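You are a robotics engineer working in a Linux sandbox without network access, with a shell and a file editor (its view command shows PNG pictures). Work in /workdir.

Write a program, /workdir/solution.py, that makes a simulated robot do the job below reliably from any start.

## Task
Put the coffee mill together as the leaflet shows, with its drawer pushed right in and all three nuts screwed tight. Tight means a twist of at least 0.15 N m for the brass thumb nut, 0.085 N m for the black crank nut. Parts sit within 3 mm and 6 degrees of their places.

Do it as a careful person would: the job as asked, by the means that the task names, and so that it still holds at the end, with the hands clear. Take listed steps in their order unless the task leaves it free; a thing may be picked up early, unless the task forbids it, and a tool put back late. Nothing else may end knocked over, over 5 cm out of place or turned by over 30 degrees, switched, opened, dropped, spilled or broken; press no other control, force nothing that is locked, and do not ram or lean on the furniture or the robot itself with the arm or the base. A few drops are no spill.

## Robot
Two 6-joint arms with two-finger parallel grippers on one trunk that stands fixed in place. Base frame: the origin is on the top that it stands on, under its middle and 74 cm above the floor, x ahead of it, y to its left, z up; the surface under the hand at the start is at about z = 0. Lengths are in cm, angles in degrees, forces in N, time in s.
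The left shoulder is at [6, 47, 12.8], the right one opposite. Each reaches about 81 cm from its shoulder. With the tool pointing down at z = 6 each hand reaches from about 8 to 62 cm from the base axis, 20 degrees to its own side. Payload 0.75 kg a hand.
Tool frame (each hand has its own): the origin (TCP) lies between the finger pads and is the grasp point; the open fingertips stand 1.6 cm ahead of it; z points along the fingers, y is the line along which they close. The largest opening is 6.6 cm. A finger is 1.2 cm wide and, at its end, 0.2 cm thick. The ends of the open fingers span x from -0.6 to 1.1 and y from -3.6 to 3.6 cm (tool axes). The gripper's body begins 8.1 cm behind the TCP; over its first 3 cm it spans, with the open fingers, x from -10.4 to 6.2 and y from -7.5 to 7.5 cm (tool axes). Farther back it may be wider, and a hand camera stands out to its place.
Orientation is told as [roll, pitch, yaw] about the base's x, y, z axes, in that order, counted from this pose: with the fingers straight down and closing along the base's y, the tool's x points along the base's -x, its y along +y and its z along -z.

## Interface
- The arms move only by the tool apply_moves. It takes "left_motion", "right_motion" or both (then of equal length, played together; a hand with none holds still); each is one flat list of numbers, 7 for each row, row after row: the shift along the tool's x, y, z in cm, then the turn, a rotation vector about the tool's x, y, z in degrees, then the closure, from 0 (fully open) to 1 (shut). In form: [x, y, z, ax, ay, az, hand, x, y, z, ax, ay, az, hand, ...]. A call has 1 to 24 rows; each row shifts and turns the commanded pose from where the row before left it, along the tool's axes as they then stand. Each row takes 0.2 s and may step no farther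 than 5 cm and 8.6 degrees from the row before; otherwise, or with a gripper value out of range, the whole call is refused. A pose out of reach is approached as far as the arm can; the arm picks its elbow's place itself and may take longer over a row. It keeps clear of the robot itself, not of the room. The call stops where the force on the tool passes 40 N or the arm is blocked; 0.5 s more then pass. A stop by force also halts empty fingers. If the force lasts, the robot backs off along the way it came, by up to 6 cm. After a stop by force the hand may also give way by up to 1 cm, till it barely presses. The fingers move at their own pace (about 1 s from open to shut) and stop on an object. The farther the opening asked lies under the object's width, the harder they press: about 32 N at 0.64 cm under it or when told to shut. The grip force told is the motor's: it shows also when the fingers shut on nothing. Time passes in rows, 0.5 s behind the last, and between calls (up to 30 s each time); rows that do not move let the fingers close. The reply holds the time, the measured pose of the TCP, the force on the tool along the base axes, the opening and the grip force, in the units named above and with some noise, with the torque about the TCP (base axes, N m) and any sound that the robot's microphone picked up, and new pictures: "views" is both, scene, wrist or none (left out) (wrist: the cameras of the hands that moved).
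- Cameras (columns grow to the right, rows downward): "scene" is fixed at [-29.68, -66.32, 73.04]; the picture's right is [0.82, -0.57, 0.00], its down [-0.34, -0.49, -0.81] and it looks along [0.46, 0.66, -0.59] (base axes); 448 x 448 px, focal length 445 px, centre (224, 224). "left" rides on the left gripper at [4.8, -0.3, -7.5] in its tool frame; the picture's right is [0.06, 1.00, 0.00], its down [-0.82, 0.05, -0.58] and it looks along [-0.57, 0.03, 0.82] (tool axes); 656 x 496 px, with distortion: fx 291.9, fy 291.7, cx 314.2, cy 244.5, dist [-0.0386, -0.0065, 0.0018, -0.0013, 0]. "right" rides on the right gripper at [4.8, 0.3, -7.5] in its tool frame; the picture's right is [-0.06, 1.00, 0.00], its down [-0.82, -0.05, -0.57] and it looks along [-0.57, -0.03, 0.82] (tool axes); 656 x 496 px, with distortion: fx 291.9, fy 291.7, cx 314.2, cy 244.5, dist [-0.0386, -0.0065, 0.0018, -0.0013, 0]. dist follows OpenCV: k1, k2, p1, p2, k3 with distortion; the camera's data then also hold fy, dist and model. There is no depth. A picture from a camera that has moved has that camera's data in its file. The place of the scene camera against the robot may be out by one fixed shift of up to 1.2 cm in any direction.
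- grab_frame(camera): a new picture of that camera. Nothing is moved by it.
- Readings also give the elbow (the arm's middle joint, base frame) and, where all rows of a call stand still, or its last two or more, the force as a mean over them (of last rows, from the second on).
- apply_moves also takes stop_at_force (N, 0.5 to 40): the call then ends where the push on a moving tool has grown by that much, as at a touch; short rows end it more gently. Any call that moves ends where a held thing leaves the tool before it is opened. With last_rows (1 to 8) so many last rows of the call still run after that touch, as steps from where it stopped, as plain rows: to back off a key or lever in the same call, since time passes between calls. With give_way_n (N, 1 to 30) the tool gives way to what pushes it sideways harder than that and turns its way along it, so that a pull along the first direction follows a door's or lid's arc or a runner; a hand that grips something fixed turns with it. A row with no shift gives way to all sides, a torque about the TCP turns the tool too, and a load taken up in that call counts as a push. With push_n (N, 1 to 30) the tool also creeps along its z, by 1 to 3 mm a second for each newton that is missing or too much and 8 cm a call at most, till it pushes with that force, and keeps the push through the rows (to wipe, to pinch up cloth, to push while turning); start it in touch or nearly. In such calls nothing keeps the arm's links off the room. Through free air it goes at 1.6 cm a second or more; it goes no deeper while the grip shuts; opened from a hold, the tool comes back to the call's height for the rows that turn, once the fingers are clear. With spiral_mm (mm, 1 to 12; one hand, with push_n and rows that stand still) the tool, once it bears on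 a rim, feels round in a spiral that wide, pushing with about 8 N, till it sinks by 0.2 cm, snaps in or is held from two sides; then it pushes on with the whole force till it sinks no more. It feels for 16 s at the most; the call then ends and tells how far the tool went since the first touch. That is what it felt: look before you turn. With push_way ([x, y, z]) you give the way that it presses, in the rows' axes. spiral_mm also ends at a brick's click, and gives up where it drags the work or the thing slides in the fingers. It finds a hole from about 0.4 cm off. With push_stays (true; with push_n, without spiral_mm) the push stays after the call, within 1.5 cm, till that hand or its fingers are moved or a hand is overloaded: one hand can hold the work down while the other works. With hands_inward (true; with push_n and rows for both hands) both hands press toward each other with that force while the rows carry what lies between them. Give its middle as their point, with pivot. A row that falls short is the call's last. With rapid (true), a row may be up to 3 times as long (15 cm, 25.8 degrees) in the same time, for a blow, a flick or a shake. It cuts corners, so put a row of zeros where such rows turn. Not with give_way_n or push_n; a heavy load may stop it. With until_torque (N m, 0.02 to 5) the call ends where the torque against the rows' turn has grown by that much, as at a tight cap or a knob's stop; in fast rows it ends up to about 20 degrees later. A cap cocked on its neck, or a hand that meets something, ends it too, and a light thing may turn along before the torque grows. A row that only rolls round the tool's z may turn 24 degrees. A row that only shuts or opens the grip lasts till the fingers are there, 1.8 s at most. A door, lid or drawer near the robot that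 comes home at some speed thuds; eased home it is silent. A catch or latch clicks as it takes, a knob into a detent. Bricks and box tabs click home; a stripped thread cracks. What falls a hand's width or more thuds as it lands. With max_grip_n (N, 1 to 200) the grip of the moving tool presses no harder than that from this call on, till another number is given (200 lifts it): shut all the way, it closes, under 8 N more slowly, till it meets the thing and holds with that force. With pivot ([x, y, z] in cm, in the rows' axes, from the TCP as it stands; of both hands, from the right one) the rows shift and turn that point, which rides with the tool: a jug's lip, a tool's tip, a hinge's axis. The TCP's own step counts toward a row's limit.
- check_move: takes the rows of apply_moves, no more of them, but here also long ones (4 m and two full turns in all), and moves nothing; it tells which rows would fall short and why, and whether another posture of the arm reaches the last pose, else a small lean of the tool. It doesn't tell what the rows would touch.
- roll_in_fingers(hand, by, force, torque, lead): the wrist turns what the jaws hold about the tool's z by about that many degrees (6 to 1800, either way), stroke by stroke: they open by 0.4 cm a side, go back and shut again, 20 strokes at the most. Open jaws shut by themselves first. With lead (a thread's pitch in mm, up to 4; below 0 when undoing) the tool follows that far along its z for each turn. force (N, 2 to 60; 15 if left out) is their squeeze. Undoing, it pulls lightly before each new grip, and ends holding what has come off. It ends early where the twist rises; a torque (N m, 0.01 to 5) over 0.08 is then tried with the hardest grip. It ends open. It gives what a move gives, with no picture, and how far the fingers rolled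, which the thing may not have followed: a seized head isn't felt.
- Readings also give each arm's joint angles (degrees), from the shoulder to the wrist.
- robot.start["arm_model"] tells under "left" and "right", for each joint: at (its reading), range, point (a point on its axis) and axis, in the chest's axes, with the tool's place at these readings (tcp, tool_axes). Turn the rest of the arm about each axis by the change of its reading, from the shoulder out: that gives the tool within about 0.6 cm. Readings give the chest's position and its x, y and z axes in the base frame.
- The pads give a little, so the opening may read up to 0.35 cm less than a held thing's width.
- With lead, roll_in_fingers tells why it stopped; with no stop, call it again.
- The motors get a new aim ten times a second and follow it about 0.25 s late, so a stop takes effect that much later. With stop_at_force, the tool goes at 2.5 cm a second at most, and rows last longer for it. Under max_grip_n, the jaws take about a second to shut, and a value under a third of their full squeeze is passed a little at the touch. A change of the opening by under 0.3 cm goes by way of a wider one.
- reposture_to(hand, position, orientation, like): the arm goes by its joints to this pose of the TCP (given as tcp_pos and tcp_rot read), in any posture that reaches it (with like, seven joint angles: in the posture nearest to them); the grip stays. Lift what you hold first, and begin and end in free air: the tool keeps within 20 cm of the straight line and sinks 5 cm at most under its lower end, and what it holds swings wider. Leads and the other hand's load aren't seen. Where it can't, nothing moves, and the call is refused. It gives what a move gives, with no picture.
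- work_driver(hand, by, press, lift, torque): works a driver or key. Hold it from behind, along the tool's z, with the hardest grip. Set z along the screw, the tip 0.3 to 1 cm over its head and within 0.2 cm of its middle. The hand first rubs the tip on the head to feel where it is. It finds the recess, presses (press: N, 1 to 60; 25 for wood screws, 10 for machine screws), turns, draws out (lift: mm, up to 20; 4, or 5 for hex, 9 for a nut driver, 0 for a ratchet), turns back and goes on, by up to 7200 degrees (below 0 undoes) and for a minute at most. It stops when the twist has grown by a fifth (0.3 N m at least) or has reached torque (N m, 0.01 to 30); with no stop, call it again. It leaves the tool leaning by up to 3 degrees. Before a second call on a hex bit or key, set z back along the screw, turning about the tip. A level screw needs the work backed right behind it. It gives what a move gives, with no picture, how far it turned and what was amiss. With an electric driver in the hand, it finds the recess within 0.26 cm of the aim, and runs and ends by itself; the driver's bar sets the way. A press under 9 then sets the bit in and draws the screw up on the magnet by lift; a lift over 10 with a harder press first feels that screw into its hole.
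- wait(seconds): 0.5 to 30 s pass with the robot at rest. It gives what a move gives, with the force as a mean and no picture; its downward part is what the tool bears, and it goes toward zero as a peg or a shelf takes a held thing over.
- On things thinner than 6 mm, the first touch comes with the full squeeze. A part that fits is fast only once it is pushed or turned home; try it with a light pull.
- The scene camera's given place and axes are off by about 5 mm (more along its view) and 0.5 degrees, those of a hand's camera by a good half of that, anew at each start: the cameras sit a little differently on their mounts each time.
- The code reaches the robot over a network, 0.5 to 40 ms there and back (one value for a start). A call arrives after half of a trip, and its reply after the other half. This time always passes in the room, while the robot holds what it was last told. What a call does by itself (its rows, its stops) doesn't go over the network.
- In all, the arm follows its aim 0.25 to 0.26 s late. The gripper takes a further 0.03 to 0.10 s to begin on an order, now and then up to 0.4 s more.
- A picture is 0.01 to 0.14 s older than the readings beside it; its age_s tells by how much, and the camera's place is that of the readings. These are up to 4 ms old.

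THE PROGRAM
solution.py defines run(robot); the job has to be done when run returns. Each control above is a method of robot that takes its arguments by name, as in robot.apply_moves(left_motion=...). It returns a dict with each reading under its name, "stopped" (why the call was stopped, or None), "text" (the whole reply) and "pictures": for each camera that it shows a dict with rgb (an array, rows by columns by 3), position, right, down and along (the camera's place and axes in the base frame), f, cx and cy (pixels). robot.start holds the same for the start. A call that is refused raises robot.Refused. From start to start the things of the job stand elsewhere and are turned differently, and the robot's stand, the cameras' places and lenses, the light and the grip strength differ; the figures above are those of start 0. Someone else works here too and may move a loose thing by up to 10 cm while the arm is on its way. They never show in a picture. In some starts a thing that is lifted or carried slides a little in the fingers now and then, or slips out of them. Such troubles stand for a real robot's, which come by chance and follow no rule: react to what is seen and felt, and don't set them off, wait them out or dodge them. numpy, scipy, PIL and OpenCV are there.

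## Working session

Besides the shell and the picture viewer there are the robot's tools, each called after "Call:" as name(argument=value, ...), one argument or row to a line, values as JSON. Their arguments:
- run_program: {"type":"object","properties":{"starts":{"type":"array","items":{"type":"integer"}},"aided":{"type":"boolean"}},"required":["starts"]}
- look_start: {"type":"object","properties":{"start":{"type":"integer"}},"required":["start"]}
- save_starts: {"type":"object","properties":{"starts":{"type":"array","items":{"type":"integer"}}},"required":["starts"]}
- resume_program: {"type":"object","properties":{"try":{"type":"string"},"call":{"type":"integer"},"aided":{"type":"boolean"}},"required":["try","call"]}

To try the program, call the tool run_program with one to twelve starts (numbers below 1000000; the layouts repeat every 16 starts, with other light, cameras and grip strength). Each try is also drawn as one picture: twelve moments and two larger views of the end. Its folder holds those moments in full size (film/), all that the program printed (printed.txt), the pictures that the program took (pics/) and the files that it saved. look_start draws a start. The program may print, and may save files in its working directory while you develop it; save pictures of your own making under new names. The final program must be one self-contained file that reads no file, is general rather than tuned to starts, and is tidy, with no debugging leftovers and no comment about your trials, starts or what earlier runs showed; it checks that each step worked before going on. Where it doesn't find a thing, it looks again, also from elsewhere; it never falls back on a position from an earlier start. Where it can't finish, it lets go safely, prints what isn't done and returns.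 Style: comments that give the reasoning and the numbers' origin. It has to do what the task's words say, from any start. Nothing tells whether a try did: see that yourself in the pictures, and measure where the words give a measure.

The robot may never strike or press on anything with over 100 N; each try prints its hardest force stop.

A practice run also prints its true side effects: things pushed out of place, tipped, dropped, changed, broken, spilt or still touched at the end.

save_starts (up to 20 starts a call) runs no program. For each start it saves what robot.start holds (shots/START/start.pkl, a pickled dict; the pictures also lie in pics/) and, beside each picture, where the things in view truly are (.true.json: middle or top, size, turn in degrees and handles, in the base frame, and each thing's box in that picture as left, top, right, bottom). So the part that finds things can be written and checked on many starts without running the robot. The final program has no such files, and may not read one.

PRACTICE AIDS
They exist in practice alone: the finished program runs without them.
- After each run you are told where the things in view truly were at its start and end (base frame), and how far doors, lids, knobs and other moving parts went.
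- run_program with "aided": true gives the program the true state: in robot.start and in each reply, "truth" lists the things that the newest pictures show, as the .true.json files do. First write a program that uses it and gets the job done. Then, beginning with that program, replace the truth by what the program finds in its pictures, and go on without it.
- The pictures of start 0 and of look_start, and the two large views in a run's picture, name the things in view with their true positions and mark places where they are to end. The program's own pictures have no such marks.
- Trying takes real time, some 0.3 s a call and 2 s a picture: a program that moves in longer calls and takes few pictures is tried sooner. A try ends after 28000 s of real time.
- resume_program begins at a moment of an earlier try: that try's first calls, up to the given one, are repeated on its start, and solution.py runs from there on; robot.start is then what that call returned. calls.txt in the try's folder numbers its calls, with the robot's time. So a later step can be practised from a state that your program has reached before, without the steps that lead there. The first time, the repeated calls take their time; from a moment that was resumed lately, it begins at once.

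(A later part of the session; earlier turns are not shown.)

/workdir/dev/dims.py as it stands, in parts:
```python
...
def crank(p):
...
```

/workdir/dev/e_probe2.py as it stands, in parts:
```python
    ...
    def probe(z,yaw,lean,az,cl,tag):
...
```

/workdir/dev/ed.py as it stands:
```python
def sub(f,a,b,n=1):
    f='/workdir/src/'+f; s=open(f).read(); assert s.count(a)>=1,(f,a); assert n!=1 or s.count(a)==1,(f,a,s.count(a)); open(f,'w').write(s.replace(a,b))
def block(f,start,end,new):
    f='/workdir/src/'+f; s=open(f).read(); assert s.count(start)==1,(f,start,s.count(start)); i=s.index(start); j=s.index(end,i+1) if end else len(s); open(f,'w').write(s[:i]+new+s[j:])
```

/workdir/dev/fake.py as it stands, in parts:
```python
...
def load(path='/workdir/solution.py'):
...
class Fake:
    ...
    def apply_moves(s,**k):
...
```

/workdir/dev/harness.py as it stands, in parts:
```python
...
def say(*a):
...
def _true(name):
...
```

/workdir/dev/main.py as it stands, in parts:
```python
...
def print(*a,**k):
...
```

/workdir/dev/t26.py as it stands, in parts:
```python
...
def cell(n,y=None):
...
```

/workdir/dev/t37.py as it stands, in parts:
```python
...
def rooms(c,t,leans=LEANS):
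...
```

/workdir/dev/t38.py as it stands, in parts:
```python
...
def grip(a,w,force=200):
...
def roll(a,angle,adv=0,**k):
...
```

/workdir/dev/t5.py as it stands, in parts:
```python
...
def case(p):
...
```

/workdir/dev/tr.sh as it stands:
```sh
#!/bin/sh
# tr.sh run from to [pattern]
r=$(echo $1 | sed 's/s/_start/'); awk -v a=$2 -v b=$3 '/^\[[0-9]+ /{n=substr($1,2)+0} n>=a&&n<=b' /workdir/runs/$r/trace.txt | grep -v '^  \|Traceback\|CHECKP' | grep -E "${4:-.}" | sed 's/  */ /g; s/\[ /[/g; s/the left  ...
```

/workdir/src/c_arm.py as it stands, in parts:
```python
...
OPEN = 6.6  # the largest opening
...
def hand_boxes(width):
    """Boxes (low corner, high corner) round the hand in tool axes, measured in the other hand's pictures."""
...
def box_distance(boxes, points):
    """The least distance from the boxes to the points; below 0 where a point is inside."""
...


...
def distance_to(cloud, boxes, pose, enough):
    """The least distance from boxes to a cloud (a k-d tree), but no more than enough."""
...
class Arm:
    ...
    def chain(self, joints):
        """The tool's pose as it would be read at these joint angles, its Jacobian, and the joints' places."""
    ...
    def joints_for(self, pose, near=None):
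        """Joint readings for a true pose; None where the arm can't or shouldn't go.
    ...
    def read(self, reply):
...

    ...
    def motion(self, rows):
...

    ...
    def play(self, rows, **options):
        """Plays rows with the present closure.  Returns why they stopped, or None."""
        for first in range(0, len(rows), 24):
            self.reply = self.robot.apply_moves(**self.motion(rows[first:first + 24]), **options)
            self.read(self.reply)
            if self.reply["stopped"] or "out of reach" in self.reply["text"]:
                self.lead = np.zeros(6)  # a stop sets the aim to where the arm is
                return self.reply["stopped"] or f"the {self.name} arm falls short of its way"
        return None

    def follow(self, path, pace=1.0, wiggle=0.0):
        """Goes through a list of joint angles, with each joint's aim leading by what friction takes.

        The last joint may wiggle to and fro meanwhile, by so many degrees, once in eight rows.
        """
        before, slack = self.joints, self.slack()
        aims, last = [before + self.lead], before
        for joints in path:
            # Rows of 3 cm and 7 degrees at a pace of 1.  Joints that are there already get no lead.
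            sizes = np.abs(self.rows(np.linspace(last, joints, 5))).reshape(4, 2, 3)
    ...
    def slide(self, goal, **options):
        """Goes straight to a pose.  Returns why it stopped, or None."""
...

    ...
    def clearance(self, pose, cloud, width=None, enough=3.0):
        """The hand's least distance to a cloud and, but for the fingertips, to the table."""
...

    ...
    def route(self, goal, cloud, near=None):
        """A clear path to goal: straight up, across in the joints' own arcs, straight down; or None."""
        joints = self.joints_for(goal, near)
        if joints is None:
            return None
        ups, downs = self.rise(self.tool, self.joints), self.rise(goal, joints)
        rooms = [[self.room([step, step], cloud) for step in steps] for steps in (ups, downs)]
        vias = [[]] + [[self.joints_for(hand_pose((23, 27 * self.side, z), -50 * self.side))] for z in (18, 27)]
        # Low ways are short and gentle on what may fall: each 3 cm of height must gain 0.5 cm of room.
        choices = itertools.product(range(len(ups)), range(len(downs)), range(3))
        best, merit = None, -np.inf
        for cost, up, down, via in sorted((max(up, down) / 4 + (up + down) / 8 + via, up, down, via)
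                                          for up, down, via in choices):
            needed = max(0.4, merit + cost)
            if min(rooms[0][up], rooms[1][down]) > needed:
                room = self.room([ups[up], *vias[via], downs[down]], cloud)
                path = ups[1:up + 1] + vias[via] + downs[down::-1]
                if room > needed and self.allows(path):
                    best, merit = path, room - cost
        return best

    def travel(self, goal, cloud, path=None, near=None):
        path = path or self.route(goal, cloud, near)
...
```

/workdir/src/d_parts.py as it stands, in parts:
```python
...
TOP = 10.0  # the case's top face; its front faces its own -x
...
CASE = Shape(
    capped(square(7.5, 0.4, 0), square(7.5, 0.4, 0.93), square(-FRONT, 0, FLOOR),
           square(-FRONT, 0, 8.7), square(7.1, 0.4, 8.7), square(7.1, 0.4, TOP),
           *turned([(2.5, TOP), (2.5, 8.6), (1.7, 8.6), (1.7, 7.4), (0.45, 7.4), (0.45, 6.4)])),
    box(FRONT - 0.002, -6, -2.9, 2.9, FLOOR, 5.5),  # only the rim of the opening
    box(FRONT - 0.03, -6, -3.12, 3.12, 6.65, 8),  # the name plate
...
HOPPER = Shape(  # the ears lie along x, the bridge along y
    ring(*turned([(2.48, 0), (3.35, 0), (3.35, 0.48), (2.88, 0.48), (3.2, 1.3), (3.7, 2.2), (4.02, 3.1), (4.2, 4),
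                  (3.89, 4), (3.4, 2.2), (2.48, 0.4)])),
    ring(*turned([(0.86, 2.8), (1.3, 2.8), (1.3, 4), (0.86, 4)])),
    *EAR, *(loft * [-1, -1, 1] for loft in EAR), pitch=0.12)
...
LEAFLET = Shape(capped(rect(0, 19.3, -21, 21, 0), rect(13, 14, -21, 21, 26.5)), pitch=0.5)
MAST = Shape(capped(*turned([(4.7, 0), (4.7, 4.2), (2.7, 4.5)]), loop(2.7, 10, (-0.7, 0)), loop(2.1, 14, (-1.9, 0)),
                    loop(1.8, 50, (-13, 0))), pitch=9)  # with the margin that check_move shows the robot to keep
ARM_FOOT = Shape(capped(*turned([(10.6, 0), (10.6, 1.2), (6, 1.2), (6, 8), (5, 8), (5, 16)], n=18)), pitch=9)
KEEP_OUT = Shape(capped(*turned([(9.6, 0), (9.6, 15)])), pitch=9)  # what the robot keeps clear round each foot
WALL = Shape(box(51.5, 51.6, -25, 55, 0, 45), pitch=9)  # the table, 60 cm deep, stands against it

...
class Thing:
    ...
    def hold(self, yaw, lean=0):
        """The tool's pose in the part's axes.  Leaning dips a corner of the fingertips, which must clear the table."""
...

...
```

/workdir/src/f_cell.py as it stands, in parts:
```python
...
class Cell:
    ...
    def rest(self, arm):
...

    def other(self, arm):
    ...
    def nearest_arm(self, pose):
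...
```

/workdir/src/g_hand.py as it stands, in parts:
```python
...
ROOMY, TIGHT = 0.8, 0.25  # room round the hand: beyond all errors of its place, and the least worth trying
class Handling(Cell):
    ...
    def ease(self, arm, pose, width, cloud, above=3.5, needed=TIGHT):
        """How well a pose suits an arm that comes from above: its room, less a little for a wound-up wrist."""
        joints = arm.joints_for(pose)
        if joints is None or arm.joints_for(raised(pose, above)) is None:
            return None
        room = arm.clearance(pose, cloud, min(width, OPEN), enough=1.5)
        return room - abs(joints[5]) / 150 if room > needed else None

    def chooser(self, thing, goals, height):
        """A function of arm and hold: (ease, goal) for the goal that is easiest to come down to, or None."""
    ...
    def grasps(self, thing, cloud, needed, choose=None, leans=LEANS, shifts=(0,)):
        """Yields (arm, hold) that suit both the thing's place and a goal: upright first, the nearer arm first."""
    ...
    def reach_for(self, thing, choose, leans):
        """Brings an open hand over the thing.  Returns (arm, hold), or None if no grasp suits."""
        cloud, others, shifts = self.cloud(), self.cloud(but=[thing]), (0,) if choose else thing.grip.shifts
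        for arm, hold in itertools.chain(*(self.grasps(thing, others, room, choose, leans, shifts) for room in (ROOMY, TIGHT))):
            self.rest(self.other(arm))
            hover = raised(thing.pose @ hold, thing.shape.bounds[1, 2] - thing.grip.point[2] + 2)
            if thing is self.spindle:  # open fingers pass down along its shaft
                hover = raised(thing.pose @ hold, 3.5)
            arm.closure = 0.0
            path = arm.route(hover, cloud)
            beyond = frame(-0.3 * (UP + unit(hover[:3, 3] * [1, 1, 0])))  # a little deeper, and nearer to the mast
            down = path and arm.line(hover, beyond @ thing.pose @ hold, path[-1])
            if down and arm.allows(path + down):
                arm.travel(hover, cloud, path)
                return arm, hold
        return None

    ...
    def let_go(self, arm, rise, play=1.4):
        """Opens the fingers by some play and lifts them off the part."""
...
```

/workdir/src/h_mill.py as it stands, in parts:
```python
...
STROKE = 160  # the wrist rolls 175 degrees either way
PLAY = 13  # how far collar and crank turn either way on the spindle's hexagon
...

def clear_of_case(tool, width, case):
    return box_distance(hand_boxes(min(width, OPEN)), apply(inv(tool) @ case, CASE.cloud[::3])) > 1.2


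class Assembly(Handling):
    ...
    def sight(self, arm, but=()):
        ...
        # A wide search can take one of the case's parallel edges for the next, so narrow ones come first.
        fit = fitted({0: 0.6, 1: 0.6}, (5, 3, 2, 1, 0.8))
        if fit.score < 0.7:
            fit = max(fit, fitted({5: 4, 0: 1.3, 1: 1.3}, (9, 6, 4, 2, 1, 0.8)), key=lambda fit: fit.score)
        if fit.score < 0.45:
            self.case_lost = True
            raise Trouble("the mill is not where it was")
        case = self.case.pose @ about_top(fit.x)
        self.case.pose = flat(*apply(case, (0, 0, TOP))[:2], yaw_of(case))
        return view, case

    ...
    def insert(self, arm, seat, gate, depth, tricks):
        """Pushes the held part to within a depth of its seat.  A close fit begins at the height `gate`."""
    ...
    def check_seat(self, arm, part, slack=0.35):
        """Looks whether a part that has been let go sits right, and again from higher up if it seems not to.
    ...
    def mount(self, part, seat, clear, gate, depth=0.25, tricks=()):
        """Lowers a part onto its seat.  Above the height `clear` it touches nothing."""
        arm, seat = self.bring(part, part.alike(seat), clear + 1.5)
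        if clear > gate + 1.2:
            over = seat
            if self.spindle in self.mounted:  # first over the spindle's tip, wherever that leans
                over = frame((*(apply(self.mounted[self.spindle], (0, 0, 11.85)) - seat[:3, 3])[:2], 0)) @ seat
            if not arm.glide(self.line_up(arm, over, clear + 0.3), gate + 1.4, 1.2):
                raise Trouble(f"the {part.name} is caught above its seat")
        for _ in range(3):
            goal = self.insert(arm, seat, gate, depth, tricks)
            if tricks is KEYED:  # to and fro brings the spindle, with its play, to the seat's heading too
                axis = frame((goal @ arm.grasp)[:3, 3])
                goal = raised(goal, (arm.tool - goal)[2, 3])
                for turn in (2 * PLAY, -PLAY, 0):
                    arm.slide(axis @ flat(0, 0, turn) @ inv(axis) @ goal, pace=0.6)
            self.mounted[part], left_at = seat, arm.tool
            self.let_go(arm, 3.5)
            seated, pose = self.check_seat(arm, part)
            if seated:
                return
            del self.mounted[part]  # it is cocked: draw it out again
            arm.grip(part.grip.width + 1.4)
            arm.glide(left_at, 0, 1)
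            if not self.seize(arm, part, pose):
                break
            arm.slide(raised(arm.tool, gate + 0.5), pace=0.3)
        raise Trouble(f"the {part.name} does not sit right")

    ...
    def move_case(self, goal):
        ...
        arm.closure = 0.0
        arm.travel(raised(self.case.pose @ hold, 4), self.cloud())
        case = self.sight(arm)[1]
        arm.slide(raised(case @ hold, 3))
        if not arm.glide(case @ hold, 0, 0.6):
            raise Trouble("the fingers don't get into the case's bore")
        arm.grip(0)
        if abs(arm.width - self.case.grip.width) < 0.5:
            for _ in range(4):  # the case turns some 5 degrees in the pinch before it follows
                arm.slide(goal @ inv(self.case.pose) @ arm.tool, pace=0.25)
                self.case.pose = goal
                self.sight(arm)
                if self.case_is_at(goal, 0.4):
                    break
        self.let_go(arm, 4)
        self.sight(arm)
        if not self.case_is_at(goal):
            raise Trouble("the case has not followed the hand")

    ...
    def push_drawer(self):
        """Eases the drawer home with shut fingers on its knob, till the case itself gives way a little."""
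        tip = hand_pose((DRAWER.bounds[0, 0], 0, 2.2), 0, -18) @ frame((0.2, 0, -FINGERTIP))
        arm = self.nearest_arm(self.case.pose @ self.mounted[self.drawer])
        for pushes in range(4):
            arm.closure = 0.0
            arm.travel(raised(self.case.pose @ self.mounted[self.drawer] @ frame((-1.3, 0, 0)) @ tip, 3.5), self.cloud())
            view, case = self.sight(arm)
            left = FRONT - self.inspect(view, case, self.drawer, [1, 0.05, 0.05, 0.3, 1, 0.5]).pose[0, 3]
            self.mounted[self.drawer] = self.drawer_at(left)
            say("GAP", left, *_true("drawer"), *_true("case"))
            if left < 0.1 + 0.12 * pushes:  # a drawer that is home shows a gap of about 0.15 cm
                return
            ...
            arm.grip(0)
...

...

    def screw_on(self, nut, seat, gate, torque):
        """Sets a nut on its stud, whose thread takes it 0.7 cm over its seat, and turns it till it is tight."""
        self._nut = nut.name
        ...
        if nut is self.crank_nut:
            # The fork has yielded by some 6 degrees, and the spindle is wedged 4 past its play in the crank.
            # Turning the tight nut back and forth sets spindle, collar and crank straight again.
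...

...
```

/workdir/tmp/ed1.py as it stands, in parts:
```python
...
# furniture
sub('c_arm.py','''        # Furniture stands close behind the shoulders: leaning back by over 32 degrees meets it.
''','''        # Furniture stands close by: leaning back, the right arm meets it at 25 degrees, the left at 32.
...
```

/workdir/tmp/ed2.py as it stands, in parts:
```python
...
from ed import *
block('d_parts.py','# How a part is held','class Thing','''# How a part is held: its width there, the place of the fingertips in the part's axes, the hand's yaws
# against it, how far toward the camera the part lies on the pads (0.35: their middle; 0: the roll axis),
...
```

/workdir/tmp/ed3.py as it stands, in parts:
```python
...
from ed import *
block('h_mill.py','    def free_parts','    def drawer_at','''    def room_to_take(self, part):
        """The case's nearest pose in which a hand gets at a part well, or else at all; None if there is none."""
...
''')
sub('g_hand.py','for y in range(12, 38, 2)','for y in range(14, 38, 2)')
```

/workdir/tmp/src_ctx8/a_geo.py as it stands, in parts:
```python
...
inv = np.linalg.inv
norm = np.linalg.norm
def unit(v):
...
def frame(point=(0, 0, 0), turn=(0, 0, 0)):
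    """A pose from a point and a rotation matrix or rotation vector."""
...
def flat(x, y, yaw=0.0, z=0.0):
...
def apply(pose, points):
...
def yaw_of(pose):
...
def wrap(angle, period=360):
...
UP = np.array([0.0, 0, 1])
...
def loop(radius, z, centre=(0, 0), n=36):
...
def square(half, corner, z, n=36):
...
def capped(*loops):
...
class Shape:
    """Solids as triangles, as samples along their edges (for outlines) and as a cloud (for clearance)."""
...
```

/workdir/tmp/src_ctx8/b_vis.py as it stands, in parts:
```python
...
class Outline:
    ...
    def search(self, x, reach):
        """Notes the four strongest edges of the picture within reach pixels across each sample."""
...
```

View /workdir/tmp/m.png

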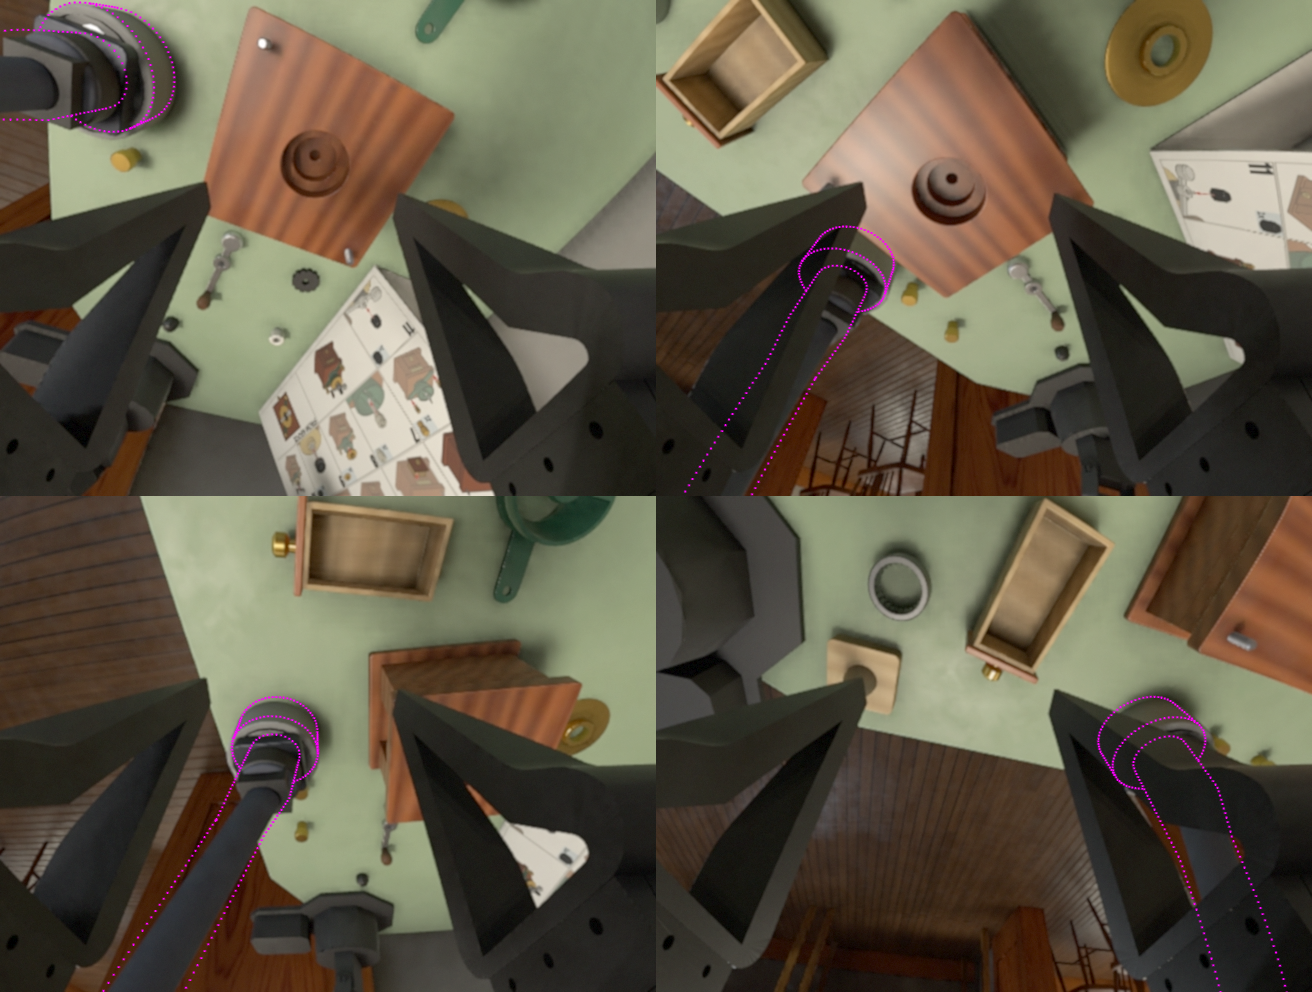

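```bash
cd /workdir/dev; cat > t43.py <<'E'
import sys,re; sys.path.insert(0,'/workdir/dev')
from lg import *
from scipy.optimize import least_squares
Q=[(2.1,q[-1],q[:3]) for q in pickle.load(open('/workdir/tmp/Q2.pkl','rb'))]
for z,yaw,lean,az,t,poses in pickle.load(open('/workdir/runs/023_start10/probe.pkl','rb')):
    m=re.search(r'fall short: row ([\d, ]+) \(row (\d+): (.*?); short by ([\d.]+) cm',t)
    if m and 'body' in m[3] and int(m[2])>4 and float(m[4])<1.2 and z<10: Q.append((6.6,frame(unit([*poses[4][:2,3],0])*float(m[4]))@poses[int(m[2])],(z,yaw,lean,az)))
print(len(Q))
def sq(hx,hy,c,cx,z):
    p=square(1,.5,z); s=np.sign(np.round(p[:,:2],6)); u=(p[:,:2]-s*.5)/.5
    p[:,:2]=s*([hx-c,hy-c])+u*c; p[:,0]+=cx
    return np.concatenate([np.linspace(a,b,1+int(norm(a-b)/.4),endpoint=False) if 0 else np.linspace(a,b,8 if k%9==8 else 1,endpoint=False) for k,(a,b) in enumerate(zip(p,np.roll(p,-1,0)))])
def mast(x):
    L=[loop(1,z,n=64)*[x[0],x[1],1] for z in (0,x[8])]+[sq(x[2],x[3],x[9],x[10],x[8]+.3),sq(x[11],x[12],x[9],x[6],x[13]),loop(x[4],x[13]+x[5],(x[7],0),64),loop(1.8,50,(-13,0),64)]
    L[2:4]=[np.roll(l,0,0) for l in L[2:4]]
    return np.concatenate([np.linspace(a,b,n).reshape(-1,3) for a,b,n in zip(L,L[1:],(10,4,16,6,40))])
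def res(x):
    P=mast(x); out=[]
    for w,q,_ in Q:
        p=apply(inv(q),P); out.append(box_distance(hand_boxes(w),p[(np.abs(p[:,1])<10)&(p[:,0]<8)&(p[:,0]>-12)]))
    return np.array(out)
x0=np.array([4.8,5.2,2.8,2.8,2.1,1.5,-.9,-1.7,4.35,1.5,0,2.8,2.8,11.5])
print(np.percentile(res(x0),[0,5,25,50,75,95,100]))
f=least_squares(lambda x:np.r_[res(x),(x-x0)*.2],x0,loss='soft_l1',f_scale=.3,diff_step=.02,max_nfev=14); print(f.x); r=res(f.x); print(np.percentile(r,[0,5,25,50,75,95,100]))
print([(q[2],q[0],round(d,1)) for q,d in zip(Q,r) if d>.35])
E
time python t43.py
```

```text
218
[-1.58 -0.76 -0.35 -0.12  0.06  0.29  0.65]
[ 4.7   5.19  3.25  3.53  2.06  1.96 -1.34 -1.51  4.28  1.27  0.39  2.72  2.1  11.31]
[-1.56 -0.41 -0.14 -0.05  0.11  0.45  1.06]
[((-180, 24, -75), 2.1, np.float64(0.8)), ((-180, 35, -75), 2.1, np.float64(0.4)), ((-150, -12, -75), 2.1, np.float64(0.7)), ((-150, -24, -75), 2.1, np.float64(0.5)), ((-150, -35, -75), 2.1, np.float64(0.7)), ((0, -24, -75), 2.1, np.float64(0.6)), ((0, -35, -75), 2.1, np.float64(0.4)), ((30, 12, -75), 2.1, np.float64(0.7)), ((30, 24, -75), 2.1, np.float64(0.5)), ((30, 35, -75), 2.1, np.float64(0.6)), ((-90, 35, 10), 2.1, np.float64(0.5)), ((90, -24, 10), 2.1, np.float64(0.5)), ((90, -35, 10), 2.1, np.float64(0.4)), ((3, 90, 0, -90), 6.6, np.float64(0.9)), ((3, 135, 24, -45), 6.6, np.float64(1.1)), ((8, 135, 24, -45), 6.6, np.float64(0.4)), ((8, 180, -24, -45), 6.6, np.float64(0.4))]
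real	2m58.951s
user	2m41.206s
sys	0m16.037s
```

```bash
cd /workdir; cp -r src tmp/src_ctx9; cat > tmp/e1.py <<'E'
import sys; sys.path.insert(0,'/workdir/dev')
from ed import *
block('d_parts.py','MAST = Shape(','ARM_FOOT =','''MAST = Shape(capped(*(loop(1, z) * [deep, wide, 1] + [x, 0, 0] for z, deep, wide, x in (  # as check_move shows it
    (0, 4.8, 5.2, 0), (4.35, 4.8, 5.2, 0), (4.65, 3, 3.2, 0), (10.5, 3, 3.4, -0.95), (14, 2.1, 2.1, -1.9),
    (50, 1.8, 1.8, -13)))), pitch=9)
''')
sub('d_parts.py','''WALL = Shape(''','''MAST_CLOUD = cKDTree(MAST.cloud)
WALL = Shape(''')
sub('g_hand.py','''        room = arm.clearance(pose, cloud, min(width, OPEN), enough=1.5)
''','''        room = arm.clearance(pose, cloud, min(width, OPEN), enough=1.5)
        for opening in (width, width - 1.6):  # the robot shuns its mast by its own readings, with open or shut fingers
            room = distance_to(MAST_CLOUD, hand_boxes(min(opening, OPEN)), arm.chain(joints)[0], room)
''')
E
python tmp/e1.py; cd dev; cat > t44.py <<'E'
from t26 import *
for n,y in ((10,2),(11,2),(4,2),(2,2),(7,2),(13,2),(9,2),(3,2),(5,2)):
    c=cell(n,y)
    for t in c.thumb_nuts:
        if t.pose is None or norm(t.pose[:2,3])>11: continue
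        home=frame((0,-np.clip(c.case.pose[1,3],-2,2),0))@c.case.pose
        for tag,cloud in (('no case',c.cloud(but=[c.case,t])),('case',c.cloud(but=[t])),('mill',c.cloud(but=[c.case,*c.loose],more=[(CASE,home),(HOPPER,home@flat(0,0,-45,TOP))]))):
            out=[]
            for lean in (0,-12,12,-24,24,-35,35,-44,44):
                best=(0,0,'-')
                for a in c.arms:
                    for yaw in t.grip.yaws:
                        pose=t.pose@t.hold(yaw,lean); e=c.ease(a,pose,t.grip.width+1.6,cloud,needed=0)
                        if e is not None:
                            r=e+abs(a.joints_for(pose)[5])/150
                            if r>best[0]: best=(r,wrap(yaw+yaw_of(t.pose)),a.name[0])
                out.append('%d:%.1f@%d%s'%(lean,*best))
            print(n,t.pose[:2,3],c.case.pose[1,3],tag,*out)
E
python t44.py
```

```text
10 [ 1.9 -7.5] 2.0 no case 0:0.0@0- -12:0.1@70r 12:0.5@-65r -24:1.4@115r 24:1.5@-65r -35:1.4@115r 35:1.5@-65r -44:1.0@145r 44:0.9@-110r
10 [ 1.9 -7.5] 2.0 case 0:0.0@0- -12:0.1@70r 12:0.5@-65r -24:1.4@115r 24:1.5@-65r -35:1.4@115r 35:1.5@-65r -44:1.0@130r 44:0.9@-110r
10 [ 1.9 -7.5] 2.0 mill 0:0.0@0- -12:0.1@70r 12:0.5@-65r -24:1.4@115r 24:1.5@-65r -35:1.4@115r 35:1.5@-65r -44:1.1@70r 44:0.9@-110r
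11 [ 7.9 -5.3] 2.0 no case 0:0.8@-36r -12:1.5@114l 12:1.5@-66l -24:1.5@144l 24:1.5@-36l -35:1.4@114r 35:1.5@-66r -44:1.1@-156l 44:1.1@24l
11 [ 7.9 -5.3] 2.0 case 0:0.6@9l -12:0.2@69r 12:0.2@-111r -24:0.9@69r 24:0.9@-111r -35:0.5@69r 35:0.5@-111r -44:0.3@54r 44:0.0@-66r
11 [ 7.9 -5.3] 2.0 mill 0:0.0@0- -12:0.0@0- 12:0.0@0- -24:0.0@54r 24:0.0@-126r -35:0.5@69r 35:0.5@-111r -44:0.3@54r 44:0.3@-126r
4 [ 7.3 -5.5] 2.0 no case 0:0.6@102r -12:1.3@117l 12:1.5@-63l -24:1.5@147l 24:1.5@-33l -35:1.4@162l 35:1.5@-18l -44:1.1@-168l 44:1.1@-18l
4 [ 7.3 -5.5] 2.0 case 0:0.5@12l -12:0.3@72r 12:0.3@-108r -24:0.6@72r 24:0.6@-108r -35:0.7@72r 35:0.7@-108r -44:0.5@57r 44:0.2@-63r
4 [ 7.3 -5.5] 2.0 mill 0:0.1@-18l -12:0.0@0- 12:0.0@0- -24:0.2@72r 24:0.2@-108r -35:0.7@72r 35:0.7@-108r -44:0.5@57r 44:0.5@-123r
2 [ 6.6 -5.8] -3.0 no case 0:0.4@97r -12:1.2@112l 12:1.5@-53l -24:1.5@142l 24:1.5@-38l -35:1.4@157l 35:1.5@-8l -44:1.1@-173l 44:1.1@-8l
2 [ 6.6 -5.8] -3.0 case 0:0.3@7l -12:0.2@82r 12:0.2@-98l -24:0.2@67r 24:0.2@-98r -35:0.4@67r 35:0.3@-113r -44:0.1@52r 44:0.1@-128r
2 [ 6.6 -5.8] -3.0 mill 0:0.0@-83l -12:0.1@82r 12:0.1@-98l -24:0.3@82r 24:0.3@-98r -35:0.4@67r 35:0.3@-113r -44:0.1@52r 44:0.1@-128r
7 [ 6.5 -5.8] 2.0 no case 0:0.5@106r -12:1.1@106r 12:1.5@-59l -24:1.5@151l 24:1.5@-29l -35:1.4@-179l 35:1.5@-14l -44:1.1@166l 44:1.1@16l
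7 [ 6.5 -5.8] 2.0 case 0:0.5@106l -12:0.5@106l 12:0.5@-74l -24:0.7@91r 24:0.5@-74r -35:1.2@106r 35:1.2@-74r -44:0.9@121r 44:0.8@-59r
7 [ 6.5 -5.8] 2.0 mill 0:0.1@91r -12:0.4@91r 12:0.4@-89l -24:0.4@91r 24:0.2@-104r -35:0.2@61r 35:0.1@-119r -44:0.3@61r 44:0.3@-119r
13 [8.1 2.5] 2.0 no case 0:0.4@-124l -12:1.0@161r 12:1.5@-4l -24:1.5@176l 24:1.5@-4l -35:1.4@176l 35:1.5@-4l -44:1.1@161l 44:1.1@11l
13 [8.1 2.5] 2.0 case 0:0.0@0- -12:0.0@0- 12:0.0@0- -24:0.0@0- 24:0.0@0- -35:0.0@0- 35:0.0@0- -44:0.0@0- 44:0.0@0-
13 [8.1 2.5] 2.0 mill 0:0.0@0- -12:0.0@0- 12:0.0@0- -24:0.0@0- 24:0.0@0- -35:0.0@0- 35:0.0@0- -44:0.0@0- 44:0.0@0-
13 [ -0.4 -10. ] 2.0 no case 0:0.9@59r -12:1.5@59r 12:1.5@-121r -24:1.5@59r 24:1.5@-136r -35:1.4@59r 35:1.5@-151r -44:1.1@134r 44:1.1@-16r
13 [ -0.4 -10. ] 2.0 case 0:0.9@59r -12:1.5@59r 12:1.5@-121r -24:1.5@59r 24:1.5@-136r -35:1.4@59r 35:1.5@-151r -44:1.1@134r 44:1.1@-166r
13 [ -0.4 -10. ] 2.0 mill 0:0.9@59r -12:1.5@59r 12:1.5@-121r -24:1.5@59r 24:1.5@-136r -35:1.4@59r 35:1.5@-151r -44:1.1@134r 44:1.1@-166r
9 [ 4.5 -8. ] -3.0 no case 0:0.5@79r -12:1.3@94r 12:1.5@-56l -24:1.5@94r 24:1.5@-71r -35:1.4@169l 35:1.5@-71r -44:1.1@139r 44:1.1@-11l
9 [ 4.5 -8. ] -3.0 case 0:0.5@79r -12:0.9@79r 12:0.9@-101r -24:1.5@79r 24:1.4@-101r -35:1.1@64r 35:1.0@-116r -44:1.1@64r 44:1.1@-116r
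9 [ 4.5 -8. ] -3.0 mill 0:0.5@79r -12:1.1@79r 12:1.1@-101r -24:1.5@94r 24:1.4@-101r -35:1.1@64r 35:1.1@-71r -44:1.1@64r 44:1.1@-116r
3 [ 2.6 -8.8] 2.0 no case 0:0.6@71r -12:1.2@71r 12:1.5@-49r -24:1.5@146r 24:1.5@-109r -35:1.4@71r 35:1.5@-109r -44:1.0@161r 44:1.0@-19r
3 [ 2.6 -8.8] 2.0 case 0:0.6@71r -12:1.2@71r 12:1.5@-49r -24:1.5@71r 24:1.5@-109r -35:1.4@71r 35:1.5@-109r -44:0.9@56r 44:0.9@-124r
3 [ 2.6 -8.8] 2.0 mill 0:0.6@71r -12:1.2@71r 12:1.5@-94r -24:1.5@86r 24:1.5@-109r -35:1.4@116r 35:1.5@-109r -44:1.1@56r 44:1.1@-124r
5 [ 1.1 -8.9] 2.0 no case 0:0.6@68r -12:1.4@68r 12:1.5@-67r -24:1.5@98r 24:1.5@-112r -35:1.4@113r 35:1.5@-112r -44:1.1@128r 44:1.1@-127r
5 [ 1.1 -8.9] 2.0 case 0:0.6@68r -12:1.4@68r 12:1.5@-67r -24:1.5@98r 24:1.5@-112r -35:1.4@113r 35:1.5@-112r -44:1.1@128r 44:1.1@-127r
5 [ 1.1 -8.9] 2.0 mill 0:0.6@68r -12:1.4@68r 12:1.5@-67r -24:1.5@98r 24:1.5@-112r -35:1.4@113r 35:1.5@-112r -44:1.1@128r 44:1.1@-127r
```

```bash
cd /workdir; cat > tmp/e2.py <<'E'
import sys; sys.path.insert(0,'/workdir/dev')
from ed import *
sub('g_hand.py','''        for opening in (width, width - 1.6):  # the robot shuns its mast by its own readings, with open or shut fingers
            room = distance_to(MAST_CLOUD, hand_boxes(min(opening, OPEN)), arm.chain(joints)[0], room)
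''','''        # The robot shuns its mast by its own readings, with open or shut fingers, and up to 0.4 cm more than modelled.
        for opening in (width, width - 1.6):
            room = distance_to(MAST_CLOUD, hand_boxes(min(opening, OPEN)), arm.chain(joints)[0], room + 0.4) - 0.4
''')
sub('c_arm.py','''                self.lead = np.zeros(6)  # a stop sets the aim to where the arm is
                return self.reply["stopped"] or f"the {self.name} arm falls short of its way"
        return None
''','''                self.lead = np.zeros(6)  # a stop sets the aim to where the arm is
                if "robot's body" in self.reply["text"]:
                    self.back_off()
                return self.reply["stopped"] or f"the {self.name} arm falls short of its way"
        return None

    def back_off(self):
        """Leaves the mast or the arm's foot: right at its own body, the robot takes no way but straight out."""
        here = self.reading[:3, 3]
        away = unit(min(here * [1, 1, 0], (here - self.hinges[0]) * [1, 1, 0], key=norm))
        row = np.r_[self.reading[:3, :3].T @ (1.2 * away + 0.4 * UP), 0, 0, 0]
        self.read(self.robot.apply_moves(**self.motion([row, np.zeros(6)])))
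''')
sub('c_arm.py','''        best, merit = None, -np.inf
''','''        best, merit, refusals = None, -np.inf, 0
''')
sub('c_arm.py','''            if min(rooms[0][up], rooms[1][down]) > needed:
''','''            if min(rooms[0][up], rooms[1][down]) > needed and refusals < 4:
''')
sub('c_arm.py','''                    best, merit = path, room - cost
''','''                    best, merit = path, room - cost
                elif room > needed:
                    refusals += 1
''')
sub('g_hand.py','''        for arm, hold in itertools.chain(*(self.grasps(thing, others, room, choose, leans, shifts) for room in (ROOMY, TIGHT))):
''','''        grasps = (itertools.islice(self.grasps(thing, others, room, choose, leans, shifts), 30) for room in (ROOMY, TIGHT))
        for arm, hold in itertools.chain(*grasps):
''')
sub('h_mill.py','''            for _ in range(4):  # the case turns some 5 degrees in the pinch before it follows
                arm.slide(goal @ inv(self.case.pose) @ arm.tool, pace=0.25)
                self.case.pose = goal
''','''            for _ in range(6):  # the hand trails by up to 3 cm, and the case turns some 5 degrees in the pinch
                pinch = inv(arm.tool) @ self.case.pose
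                arm.slide(goal @ inv(pinch), pace=0.25)
                self.case.pose = standing(arm.tool @ pinch)
''')
sub('h_mill.py','''        self.case.pose = flat(*apply(case, (0, 0, TOP))[:2], yaw_of(case))
''','''        self.case.pose = standing(case)
''')
sub('h_mill.py','''def clear_of_case(''','''def standing(case):
    """A pose of the case, set level on the table under the middle of its top."""
    return flat(*apply(case, (0, 0, TOP))[:2], yaw_of(case))


def clear_of_case(''')
sub('h_mill.py','''        arm = self.nearest_arm(self.case.pose @ self.mounted[self.drawer])
''','''        arm = self.nearest_arm(self.case.pose @ self.mounted[self.drawer])
        self.rest(self.other(arm))
''')
block('h_mill.py','''            # The fork has yielded by some 6 degrees''','''        self.let_go(arm, 3.5)
        if not self.check_seat(arm, nut''','''            self.settle_crank(arm)
''')
sub('h_mill.py','''    def screw_on(self''','''    def settle_crank(self, arm):
        """Sets spindle, collar and crank straight again, by turning the tight crank nut back and forth.

        In tightening, the fork has yielded by some 6 degrees, and the spindle is wedged 4 past its play in the crank.
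        """
        if arm.wound < 40 - STROKE:
            arm.grip(self.crank_nut.grip.width + 0.9)
            arm.roll(40)
            arm.grip(0)
        arm.roll(-6 - 4 - PLAY)
        say("UNWEDGED", arm.torque, *_true("spindle"), *_true("collar"), *_true("crank"), *_true("crank nut"))
        self.right.grip(self.right.width + 2.5)
        arm.roll(-PLAY)
        arm.roll(PLAY)
        say("SETTLED", *_true("spindle"), *_true("collar"), *_true("crank"), *_true("crank nut"))

    def screw_on(self''')
E
python tmp/e2.py; for r in 026s31 026s29 026s18 026s23 026s21; do W=330 sh dev/tr.sh $r 0 5000 'SETTLED|FORKED'; grep TWIST runs/$(echo $r | sed s/s/_start/)/trace.txt | tail -2 | cut -c1-250; done; sed -n '/def screw_on/,/def steps/p' src/h_mill.py
```

```text
[781 952] FORKED 1.830 TRUE [18.2, -1.2] y-89 t0 z16.1 TRUE [18.2, -0.1] y-92 t0 z0.0
[829 1058] SETTLED TRUE [18.2, -0.1] y146 t1 z6.3 TRUE [18.1, 0.0] y-95 t0 z15.2 TRUE [18.3, -1.0] y-82 t0 z16.1 TRUE [18.1, 0.0] y-86 t1 z17.2
[825 1054]   TWIST 108.333 0.130 TRUE [18.2, 0.0] y-106 t1 z17.2 TRUE [18.2, -0.1] y125 t1 z6.3 TRUE [18.1, -1.0] y-97 t1 z16.0 []
[826 1055]   TWIST 110.821 0.190 TRUE [18.2, 0.0] y-108 t1 z17.2 TRUE [18.2, -0.1] y124 t1 z6.3 TRUE [18.1, -1.0] y-97 t1 z16.0 []
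[841 1062] FORKED 1.830 TRUE [18.7, -1.4] y-87 t0 z16.1 TRUE [18.6, -0.3] y-91 t0 z0.0
[889 1168] SETTLED TRUE [18.7, -0.3] y25 t1 z6.3 TRUE [18.7, -0.3] y-95 t0 z15.2 TRUE [18.7, -1.3] y-93 t0 z16.1 TRUE [18.8, -0.3] y-69 t1 z17.2
[885 1164]   TWIST 161.836 0.115 TRUE [18.8, -0.4] y-89 t1 z17.2 TRUE [18.7, -0.3] y5 t1 z6.3 TRUE [18.7, -1.4] y-98 t2 z16.0 []
[886 1165]   TWIST 164.511 0.138 TRUE [18.8, -0.4] y-91 t1 z17.2 TRUE [18.7, -0.3] y3 t1 z6.3 TRUE [18.7, -1.4] y-98 t2 z16.0 []
[870 940] FORKED 1.820 TRUE [18.4, -2.0] y-88 t0 z16.1 TRUE [18.4, -1.0] y-90 t0 z0.0
[926 1051] SETTLED TRUE [18.4, -0.9] y-96 t1 z6.3 TRUE [18.5, -0.9] y-41 t1 z15.2 TRUE [18.6, -1.9] y-89 t1 z16.1 TRUE [18.6, -0.8] y49 t1 z17.2
[922 1047]   TWIST 119.971 0.157 TRUE [18.6, -0.9] y29 t2 z17.2 TRUE [18.5, -1.0] y-116 t2 z6.3 TRUE [18.5, -1.9] y-98 t2 z16.0 []
[923 1048]   TWIST 122.476 0.151 TRUE [18.6, -0.9] y27 t2 z17.2 TRUE [18.5, -1.0] y-117 t2 z6.3 TRUE [18.5, -1.9] y-99 t2 z16.0 []
[1034 1066] FORKED 1.810 TRUE [18.1, -1.0] y-95 t0 z16.1 TRUE [18.2, 0.2] y-95 t0 z0.0
[1085 1171] SETTLED TRUE [18.2, 0.2] y-45 t1 z6.3 TRUE [18.3, 0.3] y-47 t1 z15.2 TRUE [18.3, -0.7] y-92 t1 z16.1 TRUE [18.3, 0.3] y-93 t1 z17.2
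[1081 1167]   TWIST 148.857 0.143 TRUE [18.4, 0.3] y-112 t1 z17.2 TRUE [18.2, 0.2] y-66 t1 z6.3 TRUE [18.1, -0.7] y-104 t2 z16.0 []
[1082 1168]   TWIST 151.666 0.141 TRUE [18.4, 0.3] y-115 t1 z17.2 TRUE [18.2, 0.2] y-67 t1 z6.3 TRUE [18.1, -0.7] y-104 t2 z16.0 []
[1011 1096] FORKED 1.850 TRUE [18.4, -1.1] y-87 t0 z16.1 TRUE [18.3, -0.1] y-92 t0 z0.0
[1061 1202] SETTLED TRUE [18.3, -0.1] y-157 t1 z6.4 TRUE [18.4, -0.1] y-91 t1 z15.2 TRUE [18.4, -1.1] y-88 t1 z16.0 TRUE [18.4, -0.1] y-23 t1 z17.3
[1057 1198]   TWIST 157.580 0.125 TRUE [18.5, -0.2] y-43 t1 z17.2 TRUE [18.4, -0.1] y-177 t1 z6.3 TRUE [18.3, -1.2] y-98 t2 z16.1 []
[1058 1199]   TWIST 159.799 0.145 TRUE [18.5, -0.2] y-45 t1 z17.2 TRUE [18.4, -0.1] y-179 t1 z6.3 TRUE [18.3, -1.2] y-98 t2 z16.1 []
    def screw_on(self, nut, seat, gate, torque):
        """Sets a nut on its stud, whose thread takes it 0.7 cm over its seat, and turns it till it is tight."""
        self._nut = nut.name
        if nut not in self.mounted:
            arm, seat = self.bring(nut, nut.alike(seat), gate + 1.5)
            self.insert(arm, seat, gate, 0.9, SMALL)
            self.mounted[nut] = seat
            self.let_go(arm, 2.5, 1.2)
        if nut is self.crank_nut:  # the spindle would turn along
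            self.hold_crank()
            arm = self.left
        else:
            arm = self.nearest_arm(self.case.pose @ seat)
            self.rest(self.other(arm))
        self.tighten(arm, nut, 0.5, torque)
        if nut is self.crank_nut:
            self.settle_crank(arm)
        self.let_go(arm, 3.5)
        if not self.check_seat(arm, nut, 1 if nut is self.crank_nut else 0.6)[0]:  # a dome shows its height poorly
            raise Trouble(f"the {nut.name} is not down on its seat")
        if nut is self.crank_nut:
            self.rest(self.left)
            self.let_go(self.right, 3.5)

    def steps(self):
```

```bash
cd /workdir; sh dev/tr.sh 026s21 0 5000 'DONE|TROUBLE' | tail -8
```

```text
[723 742] DONE bush cpu 71
[773 797] DONE cover cpu 75
[814 845] DONE collar cpu 78
[910 975] TROUBLE Trouble("the right arm can't go straight to [17.9 0.4 20.1]") [' ~~~~~~~~~^^^^^^^^^^^^^^^^^^^^^^^^^^^^', ' raise Trouble(f"the {self.name} arm can\'t go straight to {goal[:
[925 994] TROUBLE Trouble('the crank lay wrong in the fingers') [' ~~~~~~~~~~^^^^^^^^^^^^^^^^^^^^^^^^^^^^^^^^^^^^^', ' raise Trouble(f"the {part.name} lay wrong in the fingers")']
[967 1043] DONE crank cpu 90
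[1070 1216] DONE crank nut cpu 96
[1074 1222] DONE hands clear cpu 96
```

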